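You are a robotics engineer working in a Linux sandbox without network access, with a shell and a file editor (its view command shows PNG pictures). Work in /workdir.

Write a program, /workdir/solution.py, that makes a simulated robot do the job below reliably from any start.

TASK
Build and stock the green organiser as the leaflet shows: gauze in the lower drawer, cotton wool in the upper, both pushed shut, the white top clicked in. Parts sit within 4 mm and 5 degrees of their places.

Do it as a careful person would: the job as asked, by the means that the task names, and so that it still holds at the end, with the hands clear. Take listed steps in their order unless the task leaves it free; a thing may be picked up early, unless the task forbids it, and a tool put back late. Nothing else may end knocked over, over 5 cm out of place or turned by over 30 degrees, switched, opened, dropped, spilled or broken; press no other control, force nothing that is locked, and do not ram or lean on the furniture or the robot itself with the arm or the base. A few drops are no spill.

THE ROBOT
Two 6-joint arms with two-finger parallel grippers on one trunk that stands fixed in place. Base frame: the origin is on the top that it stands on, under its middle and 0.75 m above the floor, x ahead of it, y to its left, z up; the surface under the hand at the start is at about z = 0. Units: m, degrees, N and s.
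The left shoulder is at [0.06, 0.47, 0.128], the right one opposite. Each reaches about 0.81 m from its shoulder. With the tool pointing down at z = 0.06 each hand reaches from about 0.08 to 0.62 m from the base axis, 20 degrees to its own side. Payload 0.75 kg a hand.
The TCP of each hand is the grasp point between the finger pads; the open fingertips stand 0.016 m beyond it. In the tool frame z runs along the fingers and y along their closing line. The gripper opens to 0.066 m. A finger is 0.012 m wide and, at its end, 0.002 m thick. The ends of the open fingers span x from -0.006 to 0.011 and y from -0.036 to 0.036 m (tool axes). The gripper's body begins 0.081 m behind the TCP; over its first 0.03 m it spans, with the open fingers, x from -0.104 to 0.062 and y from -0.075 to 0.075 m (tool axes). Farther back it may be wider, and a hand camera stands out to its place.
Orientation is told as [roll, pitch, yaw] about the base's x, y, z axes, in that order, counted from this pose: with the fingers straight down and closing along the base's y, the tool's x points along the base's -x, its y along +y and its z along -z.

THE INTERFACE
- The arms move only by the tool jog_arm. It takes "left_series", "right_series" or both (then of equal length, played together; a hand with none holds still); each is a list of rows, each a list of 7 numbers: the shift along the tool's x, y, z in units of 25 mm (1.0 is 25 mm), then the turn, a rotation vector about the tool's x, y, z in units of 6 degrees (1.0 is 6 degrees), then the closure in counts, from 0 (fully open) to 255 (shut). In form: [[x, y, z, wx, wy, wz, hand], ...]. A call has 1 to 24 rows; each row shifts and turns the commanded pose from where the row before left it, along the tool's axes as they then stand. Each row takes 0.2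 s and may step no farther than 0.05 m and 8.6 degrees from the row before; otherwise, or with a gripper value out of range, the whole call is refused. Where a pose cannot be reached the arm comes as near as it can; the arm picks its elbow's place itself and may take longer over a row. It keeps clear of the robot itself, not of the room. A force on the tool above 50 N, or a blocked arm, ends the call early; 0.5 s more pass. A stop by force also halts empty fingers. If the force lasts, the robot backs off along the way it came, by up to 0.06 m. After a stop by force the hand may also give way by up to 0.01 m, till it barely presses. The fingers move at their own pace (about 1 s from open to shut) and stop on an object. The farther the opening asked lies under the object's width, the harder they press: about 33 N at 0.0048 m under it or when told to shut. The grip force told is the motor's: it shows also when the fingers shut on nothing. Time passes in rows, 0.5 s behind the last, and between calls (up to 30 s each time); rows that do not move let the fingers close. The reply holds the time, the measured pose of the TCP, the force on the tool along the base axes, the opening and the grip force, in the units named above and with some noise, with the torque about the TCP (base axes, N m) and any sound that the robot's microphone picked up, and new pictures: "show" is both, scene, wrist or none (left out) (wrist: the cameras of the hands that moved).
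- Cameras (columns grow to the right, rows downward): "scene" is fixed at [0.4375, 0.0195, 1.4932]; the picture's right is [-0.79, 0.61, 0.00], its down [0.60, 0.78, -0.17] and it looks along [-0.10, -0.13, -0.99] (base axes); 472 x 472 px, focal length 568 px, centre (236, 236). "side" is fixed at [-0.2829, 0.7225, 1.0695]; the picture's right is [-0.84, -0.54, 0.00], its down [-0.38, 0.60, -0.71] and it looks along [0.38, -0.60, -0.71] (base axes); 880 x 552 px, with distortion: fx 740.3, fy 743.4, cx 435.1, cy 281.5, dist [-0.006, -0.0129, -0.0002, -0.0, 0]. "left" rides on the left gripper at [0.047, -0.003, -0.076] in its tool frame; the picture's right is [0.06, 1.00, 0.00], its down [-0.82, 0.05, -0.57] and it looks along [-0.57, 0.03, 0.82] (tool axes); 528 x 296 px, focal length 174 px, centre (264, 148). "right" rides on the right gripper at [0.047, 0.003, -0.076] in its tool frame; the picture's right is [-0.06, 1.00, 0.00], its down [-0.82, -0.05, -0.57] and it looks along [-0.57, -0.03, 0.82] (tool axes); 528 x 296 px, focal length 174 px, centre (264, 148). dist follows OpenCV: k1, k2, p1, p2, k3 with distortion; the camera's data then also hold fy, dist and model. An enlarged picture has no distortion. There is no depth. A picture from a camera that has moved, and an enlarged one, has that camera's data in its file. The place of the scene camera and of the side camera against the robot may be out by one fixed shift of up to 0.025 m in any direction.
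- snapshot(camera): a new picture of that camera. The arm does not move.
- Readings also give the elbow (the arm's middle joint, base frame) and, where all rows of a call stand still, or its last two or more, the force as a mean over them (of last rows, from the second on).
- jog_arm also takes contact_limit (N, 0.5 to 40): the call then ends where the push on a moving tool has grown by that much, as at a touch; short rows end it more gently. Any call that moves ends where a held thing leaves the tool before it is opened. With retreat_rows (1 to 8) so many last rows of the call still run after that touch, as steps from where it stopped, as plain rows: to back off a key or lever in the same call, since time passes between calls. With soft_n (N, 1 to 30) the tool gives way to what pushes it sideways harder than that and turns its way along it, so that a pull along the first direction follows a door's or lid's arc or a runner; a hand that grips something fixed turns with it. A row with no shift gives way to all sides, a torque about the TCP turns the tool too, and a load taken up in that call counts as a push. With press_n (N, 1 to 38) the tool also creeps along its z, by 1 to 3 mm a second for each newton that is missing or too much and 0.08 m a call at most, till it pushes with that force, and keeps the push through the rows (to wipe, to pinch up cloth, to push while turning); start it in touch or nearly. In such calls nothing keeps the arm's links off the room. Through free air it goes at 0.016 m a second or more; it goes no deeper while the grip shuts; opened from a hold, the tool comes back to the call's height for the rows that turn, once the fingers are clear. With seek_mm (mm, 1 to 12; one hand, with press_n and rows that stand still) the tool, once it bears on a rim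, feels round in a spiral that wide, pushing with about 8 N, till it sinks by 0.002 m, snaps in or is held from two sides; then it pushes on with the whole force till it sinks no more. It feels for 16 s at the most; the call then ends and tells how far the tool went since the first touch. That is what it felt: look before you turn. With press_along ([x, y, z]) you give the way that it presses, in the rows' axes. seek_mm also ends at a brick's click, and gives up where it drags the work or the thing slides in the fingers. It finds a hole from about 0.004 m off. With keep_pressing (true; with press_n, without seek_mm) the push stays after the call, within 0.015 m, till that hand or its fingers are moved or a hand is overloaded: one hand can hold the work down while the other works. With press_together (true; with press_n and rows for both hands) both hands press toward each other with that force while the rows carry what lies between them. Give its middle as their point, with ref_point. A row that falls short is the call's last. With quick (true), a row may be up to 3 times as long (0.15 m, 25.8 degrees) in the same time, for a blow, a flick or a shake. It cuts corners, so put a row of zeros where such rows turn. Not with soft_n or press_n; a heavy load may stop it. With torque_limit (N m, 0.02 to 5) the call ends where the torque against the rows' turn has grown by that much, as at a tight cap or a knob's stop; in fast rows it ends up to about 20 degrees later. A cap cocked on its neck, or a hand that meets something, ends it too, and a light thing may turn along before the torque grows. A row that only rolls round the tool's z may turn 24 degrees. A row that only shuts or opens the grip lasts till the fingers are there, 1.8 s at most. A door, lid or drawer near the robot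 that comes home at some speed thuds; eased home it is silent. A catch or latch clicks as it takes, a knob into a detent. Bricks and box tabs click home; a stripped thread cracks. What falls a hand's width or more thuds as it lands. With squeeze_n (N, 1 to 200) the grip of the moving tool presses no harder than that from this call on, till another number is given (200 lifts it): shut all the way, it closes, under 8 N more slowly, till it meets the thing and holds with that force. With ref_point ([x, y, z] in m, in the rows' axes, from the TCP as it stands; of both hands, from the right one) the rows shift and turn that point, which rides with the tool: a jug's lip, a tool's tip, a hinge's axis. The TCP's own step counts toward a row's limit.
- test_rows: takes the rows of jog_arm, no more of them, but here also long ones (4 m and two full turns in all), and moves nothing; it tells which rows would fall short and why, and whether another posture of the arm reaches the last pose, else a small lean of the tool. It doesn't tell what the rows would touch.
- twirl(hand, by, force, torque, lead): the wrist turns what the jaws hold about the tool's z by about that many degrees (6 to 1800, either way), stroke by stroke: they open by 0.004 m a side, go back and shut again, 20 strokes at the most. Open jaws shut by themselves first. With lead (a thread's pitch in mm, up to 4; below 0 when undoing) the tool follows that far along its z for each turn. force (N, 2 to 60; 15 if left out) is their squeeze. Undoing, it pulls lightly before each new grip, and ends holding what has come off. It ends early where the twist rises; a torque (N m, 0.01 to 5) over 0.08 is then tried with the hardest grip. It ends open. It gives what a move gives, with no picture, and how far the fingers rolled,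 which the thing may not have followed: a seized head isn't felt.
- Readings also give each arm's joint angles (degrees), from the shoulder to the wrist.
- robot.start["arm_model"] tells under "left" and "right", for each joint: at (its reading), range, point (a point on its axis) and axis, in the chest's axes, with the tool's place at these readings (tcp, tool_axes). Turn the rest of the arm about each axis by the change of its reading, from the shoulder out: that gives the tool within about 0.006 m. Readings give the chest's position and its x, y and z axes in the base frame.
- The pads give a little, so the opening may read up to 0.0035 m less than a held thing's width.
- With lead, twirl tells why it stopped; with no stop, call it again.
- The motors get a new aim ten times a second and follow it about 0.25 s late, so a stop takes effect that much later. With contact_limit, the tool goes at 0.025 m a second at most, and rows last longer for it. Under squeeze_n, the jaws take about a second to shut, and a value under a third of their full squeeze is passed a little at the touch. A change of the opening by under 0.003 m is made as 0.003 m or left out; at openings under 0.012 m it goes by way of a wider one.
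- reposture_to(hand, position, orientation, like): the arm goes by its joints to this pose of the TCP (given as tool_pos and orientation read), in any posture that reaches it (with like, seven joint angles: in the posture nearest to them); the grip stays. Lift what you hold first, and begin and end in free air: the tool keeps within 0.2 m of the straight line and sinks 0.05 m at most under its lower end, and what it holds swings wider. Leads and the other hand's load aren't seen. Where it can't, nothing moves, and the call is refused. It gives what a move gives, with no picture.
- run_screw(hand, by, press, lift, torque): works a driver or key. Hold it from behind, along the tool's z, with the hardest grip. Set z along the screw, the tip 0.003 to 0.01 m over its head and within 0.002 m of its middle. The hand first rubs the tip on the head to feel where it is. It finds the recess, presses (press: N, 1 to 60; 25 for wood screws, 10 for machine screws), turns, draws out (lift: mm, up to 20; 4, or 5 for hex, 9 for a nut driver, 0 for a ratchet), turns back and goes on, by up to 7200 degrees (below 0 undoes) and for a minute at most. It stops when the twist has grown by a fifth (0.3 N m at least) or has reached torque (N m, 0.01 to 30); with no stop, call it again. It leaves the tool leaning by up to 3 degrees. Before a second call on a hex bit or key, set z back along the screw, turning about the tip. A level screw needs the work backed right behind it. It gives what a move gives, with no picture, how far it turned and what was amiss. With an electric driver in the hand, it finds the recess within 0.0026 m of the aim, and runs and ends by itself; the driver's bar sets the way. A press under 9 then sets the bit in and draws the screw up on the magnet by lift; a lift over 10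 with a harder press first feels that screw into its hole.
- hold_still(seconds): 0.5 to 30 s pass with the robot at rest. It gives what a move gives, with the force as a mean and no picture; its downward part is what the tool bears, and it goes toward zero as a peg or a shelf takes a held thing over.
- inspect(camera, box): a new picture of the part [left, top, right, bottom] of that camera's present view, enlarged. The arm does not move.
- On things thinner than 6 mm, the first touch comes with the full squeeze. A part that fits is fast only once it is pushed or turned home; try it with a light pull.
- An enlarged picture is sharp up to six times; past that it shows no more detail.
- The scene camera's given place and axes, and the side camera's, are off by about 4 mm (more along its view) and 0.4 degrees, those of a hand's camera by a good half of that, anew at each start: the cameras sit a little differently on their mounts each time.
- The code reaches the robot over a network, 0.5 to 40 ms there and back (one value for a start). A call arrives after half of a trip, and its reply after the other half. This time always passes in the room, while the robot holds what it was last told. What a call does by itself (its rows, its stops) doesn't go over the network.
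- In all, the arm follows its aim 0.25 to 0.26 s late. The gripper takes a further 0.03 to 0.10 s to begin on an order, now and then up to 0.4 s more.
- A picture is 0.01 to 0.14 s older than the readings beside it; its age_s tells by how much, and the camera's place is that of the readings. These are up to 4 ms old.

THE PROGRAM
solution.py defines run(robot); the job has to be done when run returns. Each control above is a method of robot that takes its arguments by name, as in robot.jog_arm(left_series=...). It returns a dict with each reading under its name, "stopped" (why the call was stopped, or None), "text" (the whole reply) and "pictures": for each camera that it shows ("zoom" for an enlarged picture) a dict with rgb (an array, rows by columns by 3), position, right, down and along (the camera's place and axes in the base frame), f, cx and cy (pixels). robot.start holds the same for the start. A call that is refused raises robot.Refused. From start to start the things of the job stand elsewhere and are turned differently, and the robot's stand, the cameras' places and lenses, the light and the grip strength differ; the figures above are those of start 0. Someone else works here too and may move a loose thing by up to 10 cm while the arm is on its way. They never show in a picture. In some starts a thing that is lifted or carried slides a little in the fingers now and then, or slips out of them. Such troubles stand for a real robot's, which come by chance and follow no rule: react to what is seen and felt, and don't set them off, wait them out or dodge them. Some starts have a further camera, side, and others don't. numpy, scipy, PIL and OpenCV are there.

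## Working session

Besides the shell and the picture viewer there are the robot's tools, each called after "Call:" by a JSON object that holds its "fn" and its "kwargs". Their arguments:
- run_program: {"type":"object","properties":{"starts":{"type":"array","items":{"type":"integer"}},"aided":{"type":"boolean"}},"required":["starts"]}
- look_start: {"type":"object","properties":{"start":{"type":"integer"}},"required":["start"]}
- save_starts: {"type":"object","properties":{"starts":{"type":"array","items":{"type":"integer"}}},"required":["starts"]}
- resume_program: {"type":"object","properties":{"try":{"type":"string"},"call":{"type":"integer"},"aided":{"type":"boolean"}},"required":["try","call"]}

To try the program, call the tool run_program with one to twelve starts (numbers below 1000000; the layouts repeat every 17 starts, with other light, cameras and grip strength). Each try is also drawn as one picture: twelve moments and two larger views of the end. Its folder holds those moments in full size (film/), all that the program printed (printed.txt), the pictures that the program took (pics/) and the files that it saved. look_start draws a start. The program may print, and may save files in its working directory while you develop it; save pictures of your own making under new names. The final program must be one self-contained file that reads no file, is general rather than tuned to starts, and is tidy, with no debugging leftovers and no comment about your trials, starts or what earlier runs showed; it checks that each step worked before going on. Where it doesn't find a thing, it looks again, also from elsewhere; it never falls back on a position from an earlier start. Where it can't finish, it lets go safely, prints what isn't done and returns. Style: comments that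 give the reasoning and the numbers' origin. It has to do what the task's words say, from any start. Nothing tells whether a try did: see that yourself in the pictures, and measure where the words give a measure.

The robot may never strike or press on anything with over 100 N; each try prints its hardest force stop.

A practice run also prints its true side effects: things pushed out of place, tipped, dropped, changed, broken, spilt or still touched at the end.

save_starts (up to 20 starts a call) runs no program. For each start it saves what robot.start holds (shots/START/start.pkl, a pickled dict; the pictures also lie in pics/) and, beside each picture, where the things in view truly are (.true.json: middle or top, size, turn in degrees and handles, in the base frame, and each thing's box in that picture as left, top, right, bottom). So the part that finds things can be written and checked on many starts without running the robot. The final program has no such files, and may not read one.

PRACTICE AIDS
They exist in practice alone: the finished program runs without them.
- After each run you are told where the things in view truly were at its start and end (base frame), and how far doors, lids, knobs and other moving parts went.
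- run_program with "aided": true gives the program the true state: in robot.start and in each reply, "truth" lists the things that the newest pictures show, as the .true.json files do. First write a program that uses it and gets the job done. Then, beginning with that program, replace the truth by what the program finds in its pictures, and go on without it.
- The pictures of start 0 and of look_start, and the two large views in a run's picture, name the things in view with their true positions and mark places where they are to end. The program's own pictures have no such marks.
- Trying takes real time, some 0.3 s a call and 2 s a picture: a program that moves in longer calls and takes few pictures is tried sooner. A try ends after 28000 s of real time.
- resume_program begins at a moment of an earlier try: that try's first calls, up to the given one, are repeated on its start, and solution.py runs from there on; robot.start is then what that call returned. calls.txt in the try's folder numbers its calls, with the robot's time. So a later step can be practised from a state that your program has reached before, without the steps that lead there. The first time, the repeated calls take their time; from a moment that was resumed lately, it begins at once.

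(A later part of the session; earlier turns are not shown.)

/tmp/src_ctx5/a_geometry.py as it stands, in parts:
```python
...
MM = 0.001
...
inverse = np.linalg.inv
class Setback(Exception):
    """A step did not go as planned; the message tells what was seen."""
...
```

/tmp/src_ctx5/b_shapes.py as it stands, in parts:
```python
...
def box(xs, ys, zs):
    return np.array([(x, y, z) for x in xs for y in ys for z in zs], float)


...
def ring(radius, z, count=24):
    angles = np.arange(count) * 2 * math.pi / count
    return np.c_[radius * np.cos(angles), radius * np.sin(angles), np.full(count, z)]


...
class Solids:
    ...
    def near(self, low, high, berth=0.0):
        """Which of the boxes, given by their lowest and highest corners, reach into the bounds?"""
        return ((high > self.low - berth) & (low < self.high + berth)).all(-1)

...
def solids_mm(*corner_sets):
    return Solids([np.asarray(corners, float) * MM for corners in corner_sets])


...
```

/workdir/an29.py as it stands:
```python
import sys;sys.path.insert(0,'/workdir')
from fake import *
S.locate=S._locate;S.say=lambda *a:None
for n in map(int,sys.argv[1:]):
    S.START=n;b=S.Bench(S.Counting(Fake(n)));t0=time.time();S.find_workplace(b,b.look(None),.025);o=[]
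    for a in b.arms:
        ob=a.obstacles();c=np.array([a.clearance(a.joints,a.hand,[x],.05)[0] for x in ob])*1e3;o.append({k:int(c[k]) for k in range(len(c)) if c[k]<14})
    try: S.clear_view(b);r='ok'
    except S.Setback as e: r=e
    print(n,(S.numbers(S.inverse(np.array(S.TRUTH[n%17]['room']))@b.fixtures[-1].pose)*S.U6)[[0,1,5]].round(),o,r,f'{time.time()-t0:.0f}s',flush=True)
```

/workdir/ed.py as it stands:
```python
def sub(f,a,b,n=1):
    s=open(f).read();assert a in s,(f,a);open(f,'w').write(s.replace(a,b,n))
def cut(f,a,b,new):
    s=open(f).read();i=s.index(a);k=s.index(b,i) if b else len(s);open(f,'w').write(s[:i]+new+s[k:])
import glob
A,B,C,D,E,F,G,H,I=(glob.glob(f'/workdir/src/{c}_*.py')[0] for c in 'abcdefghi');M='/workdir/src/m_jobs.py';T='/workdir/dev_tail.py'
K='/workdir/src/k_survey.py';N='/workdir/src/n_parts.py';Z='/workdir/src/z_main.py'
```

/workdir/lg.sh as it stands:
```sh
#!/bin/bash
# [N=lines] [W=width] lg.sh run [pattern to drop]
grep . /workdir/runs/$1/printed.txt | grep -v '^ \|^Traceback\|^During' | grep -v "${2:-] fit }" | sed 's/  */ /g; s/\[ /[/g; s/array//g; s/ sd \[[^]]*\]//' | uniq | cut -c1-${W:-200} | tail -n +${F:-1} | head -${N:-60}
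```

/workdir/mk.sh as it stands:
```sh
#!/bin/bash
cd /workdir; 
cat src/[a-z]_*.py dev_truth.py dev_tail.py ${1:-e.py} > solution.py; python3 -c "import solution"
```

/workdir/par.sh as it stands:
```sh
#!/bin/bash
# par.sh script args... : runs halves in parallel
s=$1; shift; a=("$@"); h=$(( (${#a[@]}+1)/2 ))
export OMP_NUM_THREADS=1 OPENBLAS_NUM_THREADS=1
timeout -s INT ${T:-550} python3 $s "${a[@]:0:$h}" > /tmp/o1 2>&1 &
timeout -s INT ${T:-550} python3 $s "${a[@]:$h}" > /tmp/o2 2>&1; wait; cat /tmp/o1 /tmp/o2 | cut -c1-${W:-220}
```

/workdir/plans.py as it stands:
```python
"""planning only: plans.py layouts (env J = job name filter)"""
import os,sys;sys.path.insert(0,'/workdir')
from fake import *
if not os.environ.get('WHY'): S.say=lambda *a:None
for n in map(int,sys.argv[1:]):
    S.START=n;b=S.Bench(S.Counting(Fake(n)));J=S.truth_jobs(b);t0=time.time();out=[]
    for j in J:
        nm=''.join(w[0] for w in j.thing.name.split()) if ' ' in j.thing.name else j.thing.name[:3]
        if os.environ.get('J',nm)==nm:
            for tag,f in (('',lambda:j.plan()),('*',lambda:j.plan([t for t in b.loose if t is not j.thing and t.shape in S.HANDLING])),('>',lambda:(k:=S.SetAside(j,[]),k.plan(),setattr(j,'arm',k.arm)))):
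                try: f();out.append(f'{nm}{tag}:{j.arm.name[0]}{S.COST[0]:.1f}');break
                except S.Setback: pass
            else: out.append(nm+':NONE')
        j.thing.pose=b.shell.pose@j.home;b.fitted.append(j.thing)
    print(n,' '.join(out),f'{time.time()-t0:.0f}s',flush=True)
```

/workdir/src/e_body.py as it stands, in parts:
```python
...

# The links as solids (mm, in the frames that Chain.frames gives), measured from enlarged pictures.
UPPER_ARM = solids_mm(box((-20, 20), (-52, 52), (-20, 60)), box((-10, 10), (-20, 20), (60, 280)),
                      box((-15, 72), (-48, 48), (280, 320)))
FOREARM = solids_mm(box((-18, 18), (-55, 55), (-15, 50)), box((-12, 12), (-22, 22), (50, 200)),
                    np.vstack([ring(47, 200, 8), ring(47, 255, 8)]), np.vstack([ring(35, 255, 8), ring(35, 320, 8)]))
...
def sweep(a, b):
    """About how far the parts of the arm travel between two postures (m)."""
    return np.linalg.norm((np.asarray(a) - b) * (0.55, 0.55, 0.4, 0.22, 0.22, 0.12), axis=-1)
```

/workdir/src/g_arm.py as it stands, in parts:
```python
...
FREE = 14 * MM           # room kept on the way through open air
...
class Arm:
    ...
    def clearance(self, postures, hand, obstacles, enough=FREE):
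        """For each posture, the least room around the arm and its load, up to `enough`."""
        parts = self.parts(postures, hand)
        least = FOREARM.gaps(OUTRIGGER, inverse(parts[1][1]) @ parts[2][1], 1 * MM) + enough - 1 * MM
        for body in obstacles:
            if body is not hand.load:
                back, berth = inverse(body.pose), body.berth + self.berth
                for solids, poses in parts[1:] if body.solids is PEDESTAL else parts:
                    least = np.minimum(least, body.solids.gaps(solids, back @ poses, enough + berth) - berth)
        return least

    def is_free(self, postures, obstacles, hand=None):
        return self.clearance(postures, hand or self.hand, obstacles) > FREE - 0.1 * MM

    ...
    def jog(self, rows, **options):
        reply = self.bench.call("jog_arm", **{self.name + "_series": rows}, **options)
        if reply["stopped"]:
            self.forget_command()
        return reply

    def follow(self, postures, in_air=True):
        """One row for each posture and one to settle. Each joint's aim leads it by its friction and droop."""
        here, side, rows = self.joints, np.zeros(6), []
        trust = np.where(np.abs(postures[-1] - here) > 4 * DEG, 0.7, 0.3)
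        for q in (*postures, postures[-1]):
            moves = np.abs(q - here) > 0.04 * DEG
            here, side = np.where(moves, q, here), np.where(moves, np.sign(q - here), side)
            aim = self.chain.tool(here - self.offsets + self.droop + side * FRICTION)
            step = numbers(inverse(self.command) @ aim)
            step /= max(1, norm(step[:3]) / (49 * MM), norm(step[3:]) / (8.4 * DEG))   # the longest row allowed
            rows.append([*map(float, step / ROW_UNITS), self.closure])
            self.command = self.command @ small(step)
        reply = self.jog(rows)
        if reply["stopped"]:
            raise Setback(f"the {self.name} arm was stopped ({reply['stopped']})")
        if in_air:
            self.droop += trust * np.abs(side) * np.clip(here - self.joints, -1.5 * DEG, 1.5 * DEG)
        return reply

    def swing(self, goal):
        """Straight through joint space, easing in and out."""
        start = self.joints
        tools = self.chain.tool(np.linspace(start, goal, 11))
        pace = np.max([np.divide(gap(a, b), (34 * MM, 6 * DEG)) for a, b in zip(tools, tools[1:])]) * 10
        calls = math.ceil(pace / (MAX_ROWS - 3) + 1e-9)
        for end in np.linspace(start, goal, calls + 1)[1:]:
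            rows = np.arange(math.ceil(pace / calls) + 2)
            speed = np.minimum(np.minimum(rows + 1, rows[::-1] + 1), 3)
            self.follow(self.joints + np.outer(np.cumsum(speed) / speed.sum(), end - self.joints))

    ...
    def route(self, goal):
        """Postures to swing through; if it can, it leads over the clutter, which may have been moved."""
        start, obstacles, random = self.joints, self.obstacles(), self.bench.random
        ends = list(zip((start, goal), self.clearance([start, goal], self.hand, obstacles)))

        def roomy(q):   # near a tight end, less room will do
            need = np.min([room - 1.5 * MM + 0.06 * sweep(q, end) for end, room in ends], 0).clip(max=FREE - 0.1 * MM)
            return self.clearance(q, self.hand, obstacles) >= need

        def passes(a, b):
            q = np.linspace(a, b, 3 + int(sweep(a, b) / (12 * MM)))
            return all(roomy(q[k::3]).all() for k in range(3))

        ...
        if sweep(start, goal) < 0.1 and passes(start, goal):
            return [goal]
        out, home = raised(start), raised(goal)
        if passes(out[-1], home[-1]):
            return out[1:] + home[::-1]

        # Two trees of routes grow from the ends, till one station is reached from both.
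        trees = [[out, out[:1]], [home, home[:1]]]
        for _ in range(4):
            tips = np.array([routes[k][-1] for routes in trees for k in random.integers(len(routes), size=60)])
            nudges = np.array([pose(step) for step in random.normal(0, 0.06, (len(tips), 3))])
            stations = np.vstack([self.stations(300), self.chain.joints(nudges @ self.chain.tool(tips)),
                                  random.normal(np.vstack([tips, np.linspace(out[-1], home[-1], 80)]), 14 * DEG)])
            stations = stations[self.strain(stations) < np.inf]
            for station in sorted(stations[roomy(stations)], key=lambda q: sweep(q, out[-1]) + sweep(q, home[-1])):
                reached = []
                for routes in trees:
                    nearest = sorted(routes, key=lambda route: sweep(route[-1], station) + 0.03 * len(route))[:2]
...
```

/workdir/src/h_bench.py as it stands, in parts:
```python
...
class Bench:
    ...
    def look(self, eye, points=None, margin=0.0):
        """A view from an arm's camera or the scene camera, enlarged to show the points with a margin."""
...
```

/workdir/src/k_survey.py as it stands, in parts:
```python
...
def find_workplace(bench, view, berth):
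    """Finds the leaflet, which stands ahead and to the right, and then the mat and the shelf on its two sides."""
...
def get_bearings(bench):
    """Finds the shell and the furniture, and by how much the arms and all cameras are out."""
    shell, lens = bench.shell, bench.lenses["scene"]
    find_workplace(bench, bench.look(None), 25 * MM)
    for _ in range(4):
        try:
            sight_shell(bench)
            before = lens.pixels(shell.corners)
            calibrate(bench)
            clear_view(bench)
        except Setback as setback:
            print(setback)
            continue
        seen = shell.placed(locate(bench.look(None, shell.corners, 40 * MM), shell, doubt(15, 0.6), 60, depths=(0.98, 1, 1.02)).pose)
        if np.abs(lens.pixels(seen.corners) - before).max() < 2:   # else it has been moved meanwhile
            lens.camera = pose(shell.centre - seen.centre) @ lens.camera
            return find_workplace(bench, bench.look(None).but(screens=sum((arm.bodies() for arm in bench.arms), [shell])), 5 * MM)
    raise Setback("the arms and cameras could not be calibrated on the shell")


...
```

Call:
{"fn": "run_program", "kwargs": {"starts": [18], "aided": true}}

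```text
start 18: the program ran to its end; ended at 309 s after 231 calls; force stops 0; side effects: none; picture: runs/022_start18/film.png
truly, at the start (base frame, m): green organiser shell middle [0.387, -0.067, 0.049], turned -89.0 degrees; tall long divider middle [0.326, -0.334, 0.04], turned -90.0 degrees; low long divider middle [0.271, -0.334, 0.029], turned -90.0 degrees; tall short divider middle [0.216, -0.402, 0.037], turned -90.0 degrees; low short divider middle [0.215, -0.264, 0.027], turned -90.0 degrees; low short divider middle [0.216, -0.333, 0.027], turned -90.0 degrees; surgical spirit bottle middle [0.277, -0.481, 0.055], turned 156.0 degrees; green drawer middle [0.268, 0.237, 0.027], turned -91.0 degrees; green drawer middle [0.2, 0.066, 0.025], turned 13.0 degrees; gauze pack middle [0.514, 0.144, 0.017], turned -59.0 degrees; folded cotton wool middle [0.446, 0.326, 0.017], turned 2.0 degrees; organiser top middle [0.434, -0.397, 0.015], turned -160.0 degrees; binder clip middle [0.277, -0.483, 0.396], turned -9.0 degrees; white plastic pouch middle [0.314, 0.447, 0.005]; divider board middle [0.331, -0.334, 0.009], turned -90.0 degrees; clear tape middle [0.314, 0.381, 0.008]
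truly, at the end (base frame, m): green organiser shell middle [0.387, -0.067, 0.049], turned -89.0 degrees; tall long divider middle [0.326, -0.334, 0.04], turned -90.0 degrees; low long divider middle [0.271, -0.334, 0.029], turned -90.0 degrees; tall short divider middle [0.216, -0.402, 0.037], turned -90.0 degrees; low short divider middle [0.215, -0.264, 0.027], turned -90.0 degrees; low short divider middle [0.216, -0.333, 0.027], turned -90.0 degrees; surgical spirit bottle middle [0.277, -0.481, 0.055], turned 156.0 degrees; green drawer middle [0.268, 0.237, 0.027], turned -91.0 degrees; green drawer middle [0.2, 0.066, 0.025], turned 13.0 degrees; gauze pack middle [0.514, 0.144, 0.017], turned -59.0 degrees; folded cotton wool middle [0.446, 0.326, 0.017], turned 2.0 degrees; organiser top middle [0.434, -0.397, 0.015], turned -160.0 degrees; clear tape middle [0.314, 0.381, 0.008]; white plastic pouch middle [0.314, 0.447, 0.005]; divider board middle [0.331, -0.334, 0.009], turned -90.0 degrees; binder clip middle [0.277, -0.483, 0.396], turned -9.0 degrees
truly, parts that move: upper organiser drawer slides from 0 (shut) to 121 (open) mm: -0 at the start, -0 to -0 on the way, -0 at the end; lower organiser drawer slides from 0 (shut) to 121 (open) mm: 1.4 at the start, 1.4 to 1.4 on the way, 1.4 at the end
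```

```bash
cd /workdir && ./lg.sh 022_start18 '] fit \|adjust\|STOPPED'
```

```text
[25s c29] PROBE [19. -8. 112.] lag 1.4 upper [162. -14. 219. 165. -14. 240.] fore [35. -14. 125. 15. -14. 120.] None
[48s c57] PROBE [25. 4. 100.] lag -0.1 upper [110. -27. 248. 109. -27. 269.] fore [41. -27. 59. 21. -27. 54.] None
[70s c83] PROBE [33. 10. 95.] lag 4.3 upper [78. -45. 257. 75. -45. 278.] fore [40. -45. 22. 19. -45. 17.] None
[85s c101] PROBE [45. 17. 88.] lag 3.6 upper [36. -68. 262. 30. -68. 282.] fore [37. -68. -25. 16. -68. -30.] None
[103s c122] PROBE [39. 24. 80.] lag 4.4 upper [8. -58. 267. -1. -58. 286.] fore [23. -58. -56. 3. -58. -62.] None
[122s c141] PROBE [33. 31. 70.] lag 3.7 upper [-20. -44. 269. -31. -44. 287.] fore [2. -44. -85. -19. -44. -89.] None
[142s c158] PROBE [31. 38. 62.] lag 4.1 upper [-48. -40. 266. -61. -40. 282.] fore [-21. -40. -111. -42. -40. -114.] None
[153s c166] PROBE [36. 45. 52.] lag 3.5 upper [-84. -50. 255. -99. -50. 270.] fore [-55. -50. -140. -75. -50. -142.] None
[169s c182] WALL [100. -26. 100.] lag 1.8 n [-0.89 0.16 0.43] d 139.0 None
[182s c198] WALL [85. -25. 100.] lag 2.2 n [-0.9 -0.1 0.43] d 139.0 None
[194s c212] WALL [60. -25. 100.] lag -0.1 n [-0.77 -0.52 0.37] d 139.0 ed (upper arm on something outside)
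[209s c230] WALL [45. -28. 100.] lag 2.3 n [-0.62 -0.72 0.32] d 139.0 ed (upper arm on something outside)
[210s c231] end
```

```bash
cd /workdir && cat > /tmp/p.py <<'EOF'
from ed import *
sub(E,'''measured from enlarged pictures.
UPPER_ARM = solids_mm(box((-20, 20), (-52, 52), (-20, 60)), box((-10, 10), (-20, 20), (60, 280)),
                      box((-15, 72), (-48, 48), (280, 320)))''','''measured from enlarged pictures.
# The bulge at the elbow was measured by touch; it takes more room than pictures show.
UPPER_ARM = solids_mm(box((-20, 20), (-52, 52), (-20, 60)), box((-10, 10), (-20, 20), (60, 300)), box((28, 72), (-48, 48), (280, 320)),
                      np.vstack([ring(r, side * y, 12) for r, y in ((39, 43), (29, 65), (9, 76)) for side in (-1, 1)])[:, [0, 2, 1]] + (28, 0, 300))''')
sub(G,'''        if reply["stopped"]:
            raise Setback(f"the {self.name} arm was stopped ({reply['stopped']})")
''','''        if reply["stopped"] and may_stop:
            self.back_off([start, *postures])
            raise Setback(f"the {self.name} arm was {reply['stopped']}")
''')
sub(G,'def follow(self, postures, in_air=True):','def follow(self, postures, in_air=True, may_stop=True):')
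sub(G,'here, side, rows = self.joints, np.zeros(6), []','start, here, side, rows = self.joints, self.joints, np.zeros(6), []')
sub(G,'''    def swing(self, goal):''','''    def back_off(self, postures):
        """Goes back the way it came, and from now on keeps farther from the furniture that was near."""
        here = self.joints
        for body in self.bench.fixtures[1:]:
            body.berth += 5 * MM * (not self.is_free(here, [body])[0])
        self.follow(postures[max(sweep(postures, here).argmin() - 1, 0)::-1], in_air=False, may_stop=False)

    def swing(self, goal):''')
sub(G,'''                back, berth = inverse(body.pose), body.berth + self.berth
''','''                back, berth = inverse(body.pose), math.hypot(body.berth, self.berth)
''')
sub(G,'''            need = np.min([room - 1.5 * MM + 0.06 * sweep(q, end) for end, room in ends], 0).clip(max=FREE - 0.1 * MM)''',
'''            need = np.min([room - 1.5 * MM + growth * sweep(q, end) for end, room in ends], 0).clip(max=FREE - 0.1 * MM)''')
sub(G,'''        ends = list(zip((start, goal), self.clearance([start, goal], self.hand, obstacles)))
''','''        ends = list(zip((start, goal), self.clearance([start, goal], self.hand, obstacles).clip((-np.inf, 0))))
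        growth = 0.06
''')
sub(G,'''        for _ in range(4):
            tips =''','''        for growth in (0.06, 0.06, 0.02, 0.01, 0.0):
            tips =''')
sub(K,'find_workplace(bench, bench.look(None), 25 * MM)','find_workplace(bench, bench.look(None), 20 * MM)')
EOF
PYTHONPATH=. python3 /tmp/p.py; ./mk.sh; ./par.sh an29.py $(seq 0 50) | awk '{printf "%s %s %s | ", $1, $(NF-1), $NF}'; echo; J=top ./par.sh plans.py $(seq 0 16) | tr '\n' '|'; echo;  J=bot ./par.sh plans.py $(seq 0 16) | tr '\n' '|'; echo; J=tld ./par.sh plans.py $(seq 0 16) | tr '\n' '|'
```

```text
0 ok 2s | 1 ok 2s | 2 ok 1s | 3 ok 2s | 4 ok 2s | 5 ok 1s | 6 ok 1s | 7 ok 2s | 8 ok 1s | 9 ok 6s | 10 ok 2s | 11 ok 10s | 12 ok 9s | 13 ok 1s | 14 ok 1s | 15 ok 1s | 16 arm 21s | 17 arm 43s | 18 ok 2s | 19 ok 1s | 20 ok 1s | 21 ok 7s | 22 ok 2s | 23 ok 2s | 24 ok 1s | 25 ok 1s | 26 ok 10s | 27 ok 1s | 28 ok 2s | 29 ok 1s | 30 ok 1s | 31 ok 1s | 32 ok 1s | 33 ok 7s | 34 arm 37s | 35 ok 2s | 36 ok 1s | 37 ok 1s | 38 ok 2s | 39 ok 1s | 40 ok 1s | 41 ok 1s | 42 ok 2s | 43 arm 2s | 44 ok 1s | 45 ok 2s | 46 ok 11s | 47 ok 1s | 48 ok 1s | 49 ok 1s | 50 ok 6s | 
0 top:r5.3 8s|1 top:r6.2 8s|2 top:r2.0 1s|3 top:r6.2 8s|4 top:r3.9 8s|5 top:r5.2 7s|6 top:r6.5 8s|7 top>:r8.2 25s|8 top:r5.7 8s|9 top>:r8.1 25s|10 top:r4.4 4s|11 top:r6.2 9s|12 top:r1.6 2s|13 top:r5.3 7s|14 top:r2.4 2s|15 top:r4.4 2s|16 top:NONE 29s|
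0 bot:r0.2 1s|1 bot:r1.7 0s|2 bot:NONE 5s|3 bot:r0.8 1s|4 bot:r0.9 1s|5 bot:r3.2 0s|6 bot:r1.7 0s|7 bot:r1.4 1s|8 bot:r0.8 1s|9 bot>:l0.9 0s|10 bot:r0.5 0s|11 bot:r1.0 1s|12 bot:r1.1 1s|13 bot:r0.4 1s|14 bot:r0.1 0s|15 bot:r0.1 0s|16 bot:r0.8 1s|
0 tld:r0.5 1s|1 tld:r1.2 1s|2 tld:r0.9 1s|3 tld:r1.5 1s|4 tld:r0.6 1s|5 tld:r1.2 1s|6 tld:r2.5 2s|7 tld:r5.3 2s|8 tld:r0.6 1s|9 tld:r1.5 2s|10 tld:r0.5 1s|11 tld:r0.8 1s|12 tld:r1.8 2s|13 tld:r2.9 1s|14 tld:r0.5 1s|15 tld:r0.5 1s|16 tld:r3.0 2s|
```

```bash
cd /workdir && wc -l src/*.py *.py *.sh | tail -80 && cat mk.sh lg.sh par.sh ed.py
```

```text
   119 src/a_geometry.py
   175 src/b_shapes.py
   153 src/c_models.py
   258 src/d_vision.py
   102 src/e_body.py
    64 src/f_world.py
   290 src/g_arm.py
   133 src/h_bench.py
   124 src/i_watch.py
   193 src/k_survey.py
   320 src/m_jobs.py
   232 src/n_parts.py
    38 src/z_main.py
    16 an1.py
    12 an10.py
    20 an11.py
    13 an12.py
    17 an13.py
    12 an14.py
     6 an15.py
    22 an16.py
    14 an17.py
    16 an18.py
     7 an19.py
     9 an2.py
    10 an20.py
    19 an21.py
     7 an22.py
    24 an23.py
     8 an24.py
     8 an25.py
     9 an26.py
    13 an27.py
    11 an28.py
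    10 an29.py
    42 an3.py
    12 an30.py
    29 an4.py
    13 an5.py
    21 an6.py
    15 an7.py
    15 an8.py
    13 an9.py
    23 dev.py
     4 dev_cal.py
   149 dev_tail.py
     1 dev_truth.py
     0 e.py
     7 ed.py
    64 exp_lib.py
    45 fake.py
    28 kin0.py
    35 meas.py
     6 mktruth.py
    14 mont.py
     8 mv.py
   131 p.py
    15 plans.py
    90 pm.py
    57 pm2.py
    12 sf.py
  2351 solution.py
    17 sv.py
     9 t.py
     8 truth.py
     3 lg.sh
     3 mk.sh
     6 par.sh
  5730 total
#!/bin/bash
cd /workdir; 
cat src/[a-z]_*.py dev_truth.py dev_tail.py ${1:-e.py} > solution.py; python3 -c "import solution"
#!/bin/bash
# [N=lines] [W=width] lg.sh run [pattern to drop]
grep . /workdir/runs/$1/printed.txt | grep -v '^ \|^Traceback\|^During' | grep -v "${2:-] fit }" | sed 's/  */ /g; s/\[ /[/g; s/array//g; s/ sd \[[^]]*\]//' | uniq | cut -c1-${W:-200} | tail -n +${F:-1} | head -${N:-60}
#!/bin/bash
# par.sh script args... : runs halves in parallel
s=$1; shift; a=("$@"); h=$(( (${#a[@]}+1)/2 ))
export OMP_NUM_THREADS=1 OPENBLAS_NUM_THREADS=1
timeout -s INT ${T:-550} python3 $s "${a[@]:0:$h}" > /tmp/o1 2>&1 &
timeout -s INT ${T:-550} python3 $s "${a[@]:$h}" > /tmp/o2 2>&1; wait; cat /tmp/o1 /tmp/o2 | cut -c1-${W:-220}
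def sub(f,a,b,n=1):
    s=open(f).read();assert a in s,(f,a);open(f,'w').write(s.replace(a,b,n))
def cut(f,a,b,new):
    s=open(f).read();i=s.index(a);k=s.index(b,i) if b else len(s);open(f,'w').write(s[:i]+new+s[k:])
import glob
A,B,C,D,E,F,G,H,I=(glob.glob(f'/workdir/src/{c}_*.py')[0] for c in 'abcdefghi');M='/workdir/src/m_jobs.py';T='/workdir/dev_tail.py'
K='/workdir/src/k_survey.py';N='/workdir/src/n_parts.py';Z='/workdir/src/z_main.py'
```

```bash
cd /workdir && cat src/a_geometry.py src/b_shapes.py src/c_models.py
```

```text
import copy
import itertools
import math
from contextlib import contextmanager, suppress
from dataclasses import dataclass
from functools import cached_property, lru_cache

import cv2
import numpy as np
from scipy import ndimage
from scipy.linalg import block_diag
from scipy.optimize import least_squares
from scipy.spatial import ConvexHull
from scipy.spatial.transform import Rotation

MM = 0.001
DEG = math.pi / 180
EX, EY, EZ = np.eye(3)
inverse = np.linalg.inv


class Setback(Exception):
    """A step did not go as planned; the message tells what was seen."""


# --------------------------------------------------------------------------------------
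# Poses (4 x 4 matrices)
# --------------------------------------------------------------------------------------

def rot(vector):
    return cv2.Rodrigues(np.asarray(vector, float))[0]


def rotvec(matrix):
    return Rotation.from_matrix(matrix[..., :3, :3]).as_rotvec()


def pose(place=(0, 0, 0), axes=None):
    T = np.eye(4)
    T[:3, 3] = place
    if axes is not None:
        T[:3, :3] = axes
    return T


def shift(x=0.0, y=0.0, z=0.0):
    return pose((x, y, z))


def turn(axis, angle):
    return pose(axes=rot(np.asarray(axis) * angle))


def swivelled(T, point, axis, degrees):
    """The pose turned by each of the angles about an axis through the point."""
    return [pose(point) @ turn(axis, angle * DEG) @ pose(-point) @ T for angle in degrees]


def apply(T, points):
    return np.asarray(points, float) @ T[:3, :3].T + T[:3, 3]


def apply_each(poses, points):
    return points @ np.swapaxes(poses[:, :3, :3], 1, 2) + poses[:, None, :3, 3]


def scaled(T, scale):
    return pose(T[:3, 3] * scale, T[:3, :3])


def small(step):
    """The pose of six numbers: a shift and a rotation vector."""
    return pose(step[:3], rot(step[3:6]))


def numbers(T):
    return np.r_[T[:3, 3], rotvec(T)]


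def adjoint(T):
    """Carries six such numbers from the frame T to the frame in which T is given."""
    axes = T[:3, :3]
    return np.block([[axes, np.cross(T[:3, 3], axes.T).T], [np.zeros((3, 3)), axes]])


def gap(A, B):
    """Distance and angle between two poses."""
    step = numbers(inverse(A) @ B)
    return norm(step[:3]), norm(step[3:])


def between(A, B, part):
    return A @ small(numbers(inverse(A) @ B) * part)


def norm(vector):
    return float(np.linalg.norm(vector))


def unit(vectors):
    vectors = np.asarray(vectors, float)
    return vectors / (np.linalg.norm(vectors, axis=-1, keepdims=True) + 1e-12)


def yaw_of(T):
    return math.atan2(T[1, 0], T[0, 0])


def wrap(angle, period=2 * math.pi):
    return (angle + period / 2) % period - period / 2


def level(x, y, z, yaw):
    return pose((x, y, z), rot(EZ * yaw))


# The tool's pose at orientation [0, 0, 0]: fingers down, closing along y.
DOWN = pose(axes=np.diag([-1.0, 1.0, -1.0]))
HALF_TURNS = (np.eye(4), turn(EZ, math.pi))


# --------------------------------------------------------------------------------------
# Shapes: unions of convex solids, with points along their edges and on their faces
# --------------------------------------------------------------------------------------

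def box(xs, ys, zs):
    return np.array([(x, y, z) for x in xs for y in ys for z in zs], float)


def grid(xs, ys, step):
    return box(*(np.arange(low, high + step / 2, step) for low, high in (xs, ys)), (0,))


def prism(outline, zs):
    return np.array([(x, y, z) for x, y in outline for z in zs], float)


def ring(radius, z, count=24):
    angles = np.arange(count) * 2 * math.pi / count
    return np.c_[radius * np.cos(angles), radius * np.sin(angles), np.full(count, z)]


def creases(hull):
    """The hull's edges, as the two faces that meet there and the two corners."""
    normals = hull.equations[:, :3]
    for a, neighbours in enumerate(hull.neighbors):
        for opposite, b in enumerate(neighbours):
            if a < b and normals[a] @ normals[b] < 0.999:
                yield (a, b, *np.delete(hull.simplices[a], opposite))


class Solids:
    """Convex solids, each given by its corners; tells what lies in them or behind them."""

    def __init__(self, corner_sets):
        self.corner_sets = [np.asarray(corners, float) for corners in corner_sets]
        self.hulls = [ConvexHull(corners) for corners in self.corner_sets]
        planes = [np.unique(hull.equations.round(7), axis=0) for hull in self.hulls]
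        self.planes = np.vstack(planes)
        self.firsts = np.cumsum([0] + [len(p) for p in planes[:-1]])
        self.corners = np.vstack(self.corner_sets)
        self.low, self.high = self.corners.min(0), self.corners.max(0)
        self.middle = (self.low + self.high) / 2
        self.bounds = box(*zip(self.low, self.high))

    @cached_property
    def wire(self):
        """Points along the solids' edges, closer together on small solids."""
        points = [self.corners]
        for corners, hull in zip(self.corner_sets, self.hulls):
            for a, b, i, j in creases(hull):
                length = norm(corners[i] - corners[j])
                points.append(np.linspace(corners[i], corners[j], 2 + int(length / (3 * MM + 0.02 * length)))[1:-1])
        return np.vstack(points)

    def near(self, low, high, berth=0.0):
        """Which of the boxes, given by their lowest and highest corners, reach into the bounds?"""
        return ((high > self.low - berth) & (low < self.high + berth)).all(-1)

    def distance(self, points):
        """Below zero inside; outside, never more than the true distance."""
        heights = points @ self.planes[:, :3].T + self.planes[:, 3]
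        return np.maximum.reduceat(heights, self.firsts, axis=-1).min(-1)

    def cut(self, eye, points, berth=0.0):
        """For each point: does the straight line from the eye to it pass through a solid?"""
        hit = self.near(np.minimum(points, eye), np.maximum(points, eye), berth)
        if hit.any():
            at_eye = (self.planes[:, :3] @ eye + self.planes[:, 3] - berth).astype(np.float32)
            rate = ((points[hit] - eye) @ self.planes[:, :3].T).astype(np.float32)
            rate[np.abs(rate) < 1e-12] = 1e-12
            crossing = -at_eye / rate
            enters = np.maximum.reduceat(np.where(rate < 0, crossing, 0), self.firsts, axis=1)
            leaves = np.minimum.reduceat(np.where(rate > 0, crossing, 1), self.firsts, axis=1)
            hit[hit] = (np.maximum(enters, 0) < np.minimum(leaves, 1)).any(1)
        return hit

    def gaps(self, other, poses, enough):
        """Distances to other solids at each of their poses in this frame, up to `enough`."""
        gaps = np.full(len(poses), enough)
        bounds = apply_each(poses, other.bounds)
        close = np.flatnonzero(self.near(bounds.min(1), bounds.max(1), enough))
        if len(close):
            for a, b, relative in ((self, other, poses[close]), (other, self, inverse(poses[close]))):
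                points = apply_each(relative, b.wire)
                which, index = np.nonzero(a.near(points, points, enough))
                if len(which):
                    np.minimum.at(gaps, close[which], a.distance(points[which, index]))
        return gaps


def solids_mm(*corner_sets):
    return Solids([np.asarray(corners, float) * MM for corners in corner_sets])


class Shape(Solids):
    """A thing to be found in pictures. Corners and marks are given in mm at scale 1.

    paint: a colour's name, or a function that names the colour of each point in mm.
    marks: printed or punched outlines, as rows of point, direction, lighter side and the face's normal.
    rounded: whether its edges show only where they are its outline.
    roughness: by how many mm the real outline strays from the model's.
    """

    def __init__(self, corner_sets, paint, marks=(), spacing=3.0, rounded=False, roughness=0.0):
        super().__init__([np.asarray(corners, float) * MM for corners in corner_sets])
        self.roughness = roughness * MM
        self._sample_edges(spacing * MM)
        marks = np.reshape(marks, (-1, 4, 3))
        self.points = np.vstack([self.points, marks[:, 0] * MM])
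        self.along = np.vstack([self.along, unit(marks[:, 1])])
        self.lighter = np.vstack([self.lighter, unit(marks[:, 2])])
        self.faces = np.vstack([self.faces, marks[:, [3, 3]]])
        self.round = np.r_[self.round | rounded, np.zeros(len(marks), bool)]
        self.weight = np.r_[self.weight, np.ones(len(marks))]
        self._sample_faces(2 * spacing * MM)
        self.colours = np.array([paint(*p) if callable(paint) else paint for p in self.skin / MM])

    def _sample_edges(self, spacing):
        ends, parts, faces, first = [], [], [], 0
        for hull, corners in zip(self.hulls, self.corner_sets):
            for a, b, i, j in creases(hull):
                count = round(norm(corners[i] - corners[j]) / spacing + 0.1)
                parts += list((np.arange(count) + 0.5) / max(count, 1))
                ends += [(first + i, first + j)] * count
                faces += [hull.equations[[a, b], :3]] * count
            first += len(corners)
        ends, parts, faces = np.array(ends), np.array(parts), np.array(faces)
        start, span = self.corners[ends[:, 0]], self.corners[ends[:, 1]] - self.corners[ends[:, 0]]
        points, along = start + span * parts[:, None], unit(span)

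        # Where solids touch, an edge may be flush or a hollow corner: probe a circle round it.
        angles = (np.arange(24) + 0.5) * math.pi / 12
        across = np.cross(along, faces[:, 0])
        filled = np.mean([self.distance(points + 0.2 * MM * (math.cos(a) * faces[:, 0] + math.sin(a) * across)) < 0
                          for a in angles], axis=0)
        bend = np.arccos(np.clip((faces[:, 0] * faces[:, 1]).sum(1), -1, 1))
        outward = unit(faces.sum(1))
        free = self.distance(points + 0.2 * MM * outward) > 0
        ridge = free & (filled < (math.pi - bend) / (2 * math.pi) + 0.06)
        hollow = (filled > 0.62) & (filled < 0.9)
        # Light comes from above, so along a ridge the face that looks up is the lighter one.
        upward = (faces[:, :, 2].max(1) > 0.8) & ridge & (bend > 50 * DEG)
        lighter = -unit(outward * (1, 1, 0)) * upward[:, None]
        faces[hollow] = 0

        keep = ridge | hollow
        self.ends, self.parts = ends[keep], parts[keep]
        self.points, self.along, self.faces = points[keep], along[keep], faces[keep]
        self.lighter, self.round = lighter[keep], (ridge & (bend < 35 * DEG))[keep]
        self.weight = np.where(hollow, 0.25, 1.0)[keep]

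    def _sample_faces(self, spacing):
        random = np.random.default_rng(0)
        triangles = np.vstack([c[h.simplices] for h, c in zip(self.hulls, self.corner_sets)])
        normals = np.vstack([h.equations[:, :3] for h in self.hulls])
        areas = np.linalg.norm(np.cross(triangles[:, 1] - triangles[:, 0], triangles[:, 2] - triangles[:, 0]), axis=1) / 2
        count = int(np.clip(areas.sum() / spacing ** 2, 300, 1500))
        which = np.searchsorted(np.cumsum(areas), (np.arange(count) + 0.5) / count * areas.sum())
        points = np.einsum("nk,nkj->nj", random.dirichlet(np.ones(3), count), triangles[which])
        outside = self.distance(points + 0.2 * MM * normals[which]) > 0
        self.skin, self.skin_normals = points[outside], normals[which][outside]

    def edges_seen(self, eye):
        """Indices of the edge points that show from the eye (in the shape's frame)."""
        rays = unit(eye - self.points)
        facing = np.einsum("nkj,nj->nk", self.faces, rays)
        index = np.flatnonzero((facing.max(1) >= 0) & (~self.round | (facing.min(1) <= 0)))
        lifted = self.points[index] + 0.1 * MM * self.faces[index].sum(1) + 0.3 * MM * rays[index]
        return index[~self.cut(eye, lifted)]

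    def skin_seen(self, eye):
        index = np.flatnonzero((unit(eye - self.skin) * self.skin_normals).sum(1) > 0.2)
        return index[~self.cut(eye, self.skin[index] + 0.2 * MM * self.skin_normals[index])]


# --------------------------------------------------------------------------------------
# The kit. Lengths are mm, measured from enlarged pictures and given for a shell 240 mm wide;
# the whole kit comes in one common scale, which is found from the shell.
# Shell frame: x to the right as seen from the drawers' side, y to the back, z up from its foot.
# --------------------------------------------------------------------------------------

FLOOR, RIM = 2.2, 99.6
INSIDE_Y = 73.4                          # inner faces of the front and back walls
BAY_LEFT, BAY_RIGHT = -117.4, -31.3      # inner faces of the drawers' bay
BAY_X = (BAY_LEFT + BAY_RIGHT) / 2
RAIL, LEDGE = 46.0, 92.0                 # what the upper drawer and the top rest on
TRAY_LEFT, TRAY_RIGHT = -28.8, 117.4     # inner faces of the part that takes the dividers
TRAY_X = (TRAY_LEFT + TRAY_RIGHT) / 2
LOW_Y, TALL_Y = -23.0, 18.9              # grooves of the long dividers
THIRD = 24.35                            # grooves of the low short dividers, from the tray's middle
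PLATE = 1.42                             # half a divider's thickness
DRAWER_X, DRAWER_Y, DRAWER_Z = 41.9, 74.7, 39.0
TOP_X, TOP_Y, TOP_Z = 42.3, 72.55, 16.4


def groove(x, y, facing, foot, height):
    """Two ribs with flared tops, standing out from a wall; facing 0 is toward +y."""
    section = ((1.7, foot), (4.15, foot), (4.15, height), (1.7, height - 4))
    return [apply(level(x, y, 0, facing * DEG), [(side * u, v, z) for u, z in section for v in (0, 3.6)])
            for side in (-1, 1)]


def floor_holes():
    """The tray's floor has patches of oval holes, lying and standing by turns."""
    patches = [(k * 48.45, -48.75, 2, 2) for k in (-1, 0, 1)] + [(0, -2.05, 9, 1)] + [(k * 37.3, 47.45, 4, 1) for k in (-1, 1)]
    marks = []
    for x, y, columns, rows in patches:
        for i, j in itertools.product(range(2 * columns + 1), range(2 * rows + 1)):
            if (i + j) % 2 == 0:
                a, b, phase = (2.0, 3.15, 0) if j % 2 else (3.15, 2.0, math.pi / 2)
                for angle in phase + np.arange(6) * math.pi / 3:
                    c, s = math.cos(angle), math.sin(angle)
                    point = (TRAY_X + x + (i - columns) * 6.01 + a * c, y + (j - rows) * 6.71 + b * s, FLOOR)
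                    marks.append([point, (-a * s, b * c, 0), (b * c, a * s, 0), EZ])
    return marks


def make_shell():
    def corner(radius, k):   # the rounded front right corner
        return 108.5 + radius * math.sin(k * math.pi / 8), -64.5 - radius * math.cos(k * math.pi / 8)

    bay, front_height = (BAY_LEFT, BAY_RIGHT), 42.5
    solids = [prism([(-120, -76), (-120, 76), (120, 76)] + [corner(11.5, k) for k in range(5)], (0, FLOOR)),
              box((-120, BAY_LEFT), (-76, INSIDE_Y), (FLOOR, RIM)),
              box((BAY_RIGHT, TRAY_LEFT), (-76, INSIDE_Y), (FLOOR, RIM)),
              box((-120, 120), (INSIDE_Y, 76), (FLOOR, RIM)),
              box(bay, (-76, -INSIDE_Y), (90.4, RIM)),
              box(bay, (-76, -68.6), (RAIL - 2, RAIL)),
              box((TRAY_LEFT, 108.5), (-76, -INSIDE_Y), (FLOOR, front_height))]
    solids += [prism([corner(r, j) for r in (8.9, 11.5) for j in (k, k + 1)], (FLOOR, front_height)) for k in range(4)]
    for xs in ((BAY_LEFT, BAY_LEFT + 6.5), (BAY_RIGHT - 6.5, BAY_RIGHT)):
        solids += [box(xs, (-INSIDE_Y, INSIDE_Y), (LEDGE - 2, LEDGE)), box(xs, (-68.6, INSIDE_Y), (RAIL - 2, RAIL))]
    ys = np.linspace(-64.5, INSIDE_Y, 7)   # the right wall sweeps up toward the back
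    zs = np.polyval(np.polyfit([-64.5, -40, 0, 40, INSIDE_Y], [front_height, 49.9, 61.6, 79.3, RIM], 4), ys)
    solids += [[(x, ys[j], z) for x in (TRAY_RIGHT, 120) for j in (k, k + 1) for z in (FLOOR, zs[j])] for k in range(6)]
    for y, height in ((LOW_Y, 40), (TALL_Y, 60)):
        solids += groove(TRAY_LEFT, y, -90, FLOOR, height) + groove(TRAY_RIGHT, y, 90, FLOOR, height)
    solids += groove(TRAY_X, INSIDE_Y, 180, FLOOR, 56.7)
    solids += groove(TRAY_X - THIRD, -INSIDE_Y, 0, FLOOR, 37.3) + groove(TRAY_X + THIRD, -INSIDE_Y, 0, FLOOR, 37.3)
    return Shape(solids, "green", floor_holes())


def divider_solids(length, height, grooves=()):
    """A plate along x on its tapered foot, with grooves on both faces."""
    half = length / 2
    solids = [np.vstack([box((-half, half), (-PLATE, PLATE), (6, height)), box((1 - half, half - 1), (-0.7, 0.7), (0,))])]
    for x in grooves:
        solids += groove(x, PLATE, 0, 6, height - 4) + groove(x, -PLATE, 180, 6, height - 4)
    return solids


def make_drawer():
    x, y, heights = DRAWER_X, DRAWER_Y, (1.8, DRAWER_Z)
    solids = [prism([(-x, -y), (x, -y), (x, y - 3.8), (x - 3.3, y), (3.3 - x, y), (-x, y - 3.8)], (0, 1.8)),
              box((-x, x), (-y, 1.9 - y), heights), box((3.3 - x, x - 3.3), (y - 1.9, y), heights),
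              box((-9.5, 9.5), (-y - 12, -y), (14.7, 26.5))]
    for side in (-1, 1):
        solids += [box((side * x, side * (x - 1.9)), (1.9 - y, y - 3.8), heights),
                   prism([(side * (x - u), y - v) for u, v in ((0, 3.8), (1.9, 3.8), (3.3, 1.9), (3.3, 0))], heights)]
    return Shape(solids, lambda u, v, w: "knob" if v < -y - 4 else "green")


def make_top():
    x, y, wall, heights = TOP_X, TOP_Y, 2.5, (3, TOP_Z)
    solids = [np.vstack([box((-x, x), (-y, y), (3,)), box((1 - x, x - 1), (1 - y, y - 1), (0,))]),
              box((wall - x, x - wall), (-1.7, 1.7), heights)]
    for side in (-1, 1):
        solids += [box((-x, x), (side * y, side * (y - wall)), heights),
                   box((side * x, side * (x - wall)), (wall - y, y - wall), heights)]
    return Shape(solids, "white")


def make_bottle():
    def paint(x, y, z):
        return "bright" if z > 96 else "brown" if z > 66 else "any"

    bands = [[point, np.cross(EZ, point), EZ * lighter, unit(point * (1, 1, 0))]
             for z, lighter in ((20.5, 1), (56.5, -1), (62.5, 0)) for point in ring(17.1, z, 36)]
    return Shape([np.vstack([ring(15.7, 0), ring(17.1, 4), ring(17.1, 73.5), ring(8, 94)]),
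                  np.vstack([ring(10.8, 94), ring(10.8, 110.2)])], paint, bands, spacing=2.5)


def make_cotton():
    outline = [(sx * x, sy * y) for sx in (-1, 1) for sy in (-1, 1) for x, y in ((23, 42), (20.5, 49), (13, 52))]
    return Shape([prism(outline, (0, 23))], "bright", rounded=True, roughness=1.2)


SHELL, DRAWER, TOP, BOTTLE, COTTON = make_shell(), make_drawer(), make_top(), make_bottle(), make_cotton()
GAUZE = Shape([box((-24.2, 24.2), (-52.4, 52.4), (0, 19.6))], "label", rounded=True)


@dataclass
class Divider:
    name: str
    length: float
    height: float
    grooves: tuple
    racked: tuple        # its place on the board on which the dividers come
    seat: tuple          # x, y and turn (degrees) in the shell
    mouth: float         # height of the lower of the two grooves that take it
    edge: float          # height of the highest edge on which its foot could land
    wall: tuple          # direction of a wall that is higher still and can guide it

    def __post_init__(self):
        self.solids = divider_solids(self.length, self.height, self.grooves)
        self.shape = Shape(self.solids, "white", spacing=2)


FRONT_ROW, BACK_ROW = (LOW_Y - PLATE - INSIDE_Y) / 2, (TALL_Y + PLATE + INSIDE_Y) / 2
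DIVIDERS = [Divider("tall long divider", 144.9, 65.6, (0,), (0, -4.8), (TRAY_X, TALL_Y, 0), 60, 70, (-1, 0)),
            Divider("low long divider", 144.9, 43.6, (-THIRD, THIRD), (0, -59), (TRAY_X, LOW_Y, 0), 40, 55, (-1, 0)),
            Divider("left short divider", 47.9, 40.1, (), (-68.7, -113.7), (TRAY_X - THIRD, FRONT_ROW, 90), 40, 46, (0, 0)),
            Divider("right short divider", 47.9, 40.1, (), (-1.5, -113.7), (TRAY_X + THIRD, FRONT_ROW, 90), 40, 46, (0, 0)),
            Divider("tall short divider", 52.2, 59.9, (), (66.5, -113.7), (TRAY_X, BACK_ROW, 90), 60, 68, (0, 1))]
BOARD = 8.3              # thickness of the boards on which the parts are laid out
RACK = Shape([box((-106.9, 106.9), (-141, 141), (0, BOARD))]
             + [solid + (*d.racked, BOARD) for d in DIVIDERS for solid in d.solids],
             lambda x, y, z: "white" if z > BOARD + 0.1 else "wood" if y < 20 else "any")

# How each thing may rest on the table, the right way up first.
RESTS = {shape: [np.eye(4)] for shape in (SHELL, RACK, DRAWER, GAUZE, COTTON, TOP, BOTTLE)}
RESTS[BOTTLE].append(shift(-50 * MM, 0, 17.1 * MM) @ turn(EY, math.pi / 2))
RESTS.update({d.shape: [shift(z=(PLATE + 3.6 * bool(d.grooves)) * MM) @ turn(EX, math.pi / 2) @ pose(-d.shape.middle)] for d in DIVIDERS})

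# From afar, the things themselves score more than this, and whatever else looks like them scores less.
LIKENESS = {SHELL: 0.25, RACK: 0.25, BOTTLE: 0.25, DRAWER: 0.5, GAUZE: 0.5, COTTON: 0.55, TOP: 0.6}
```

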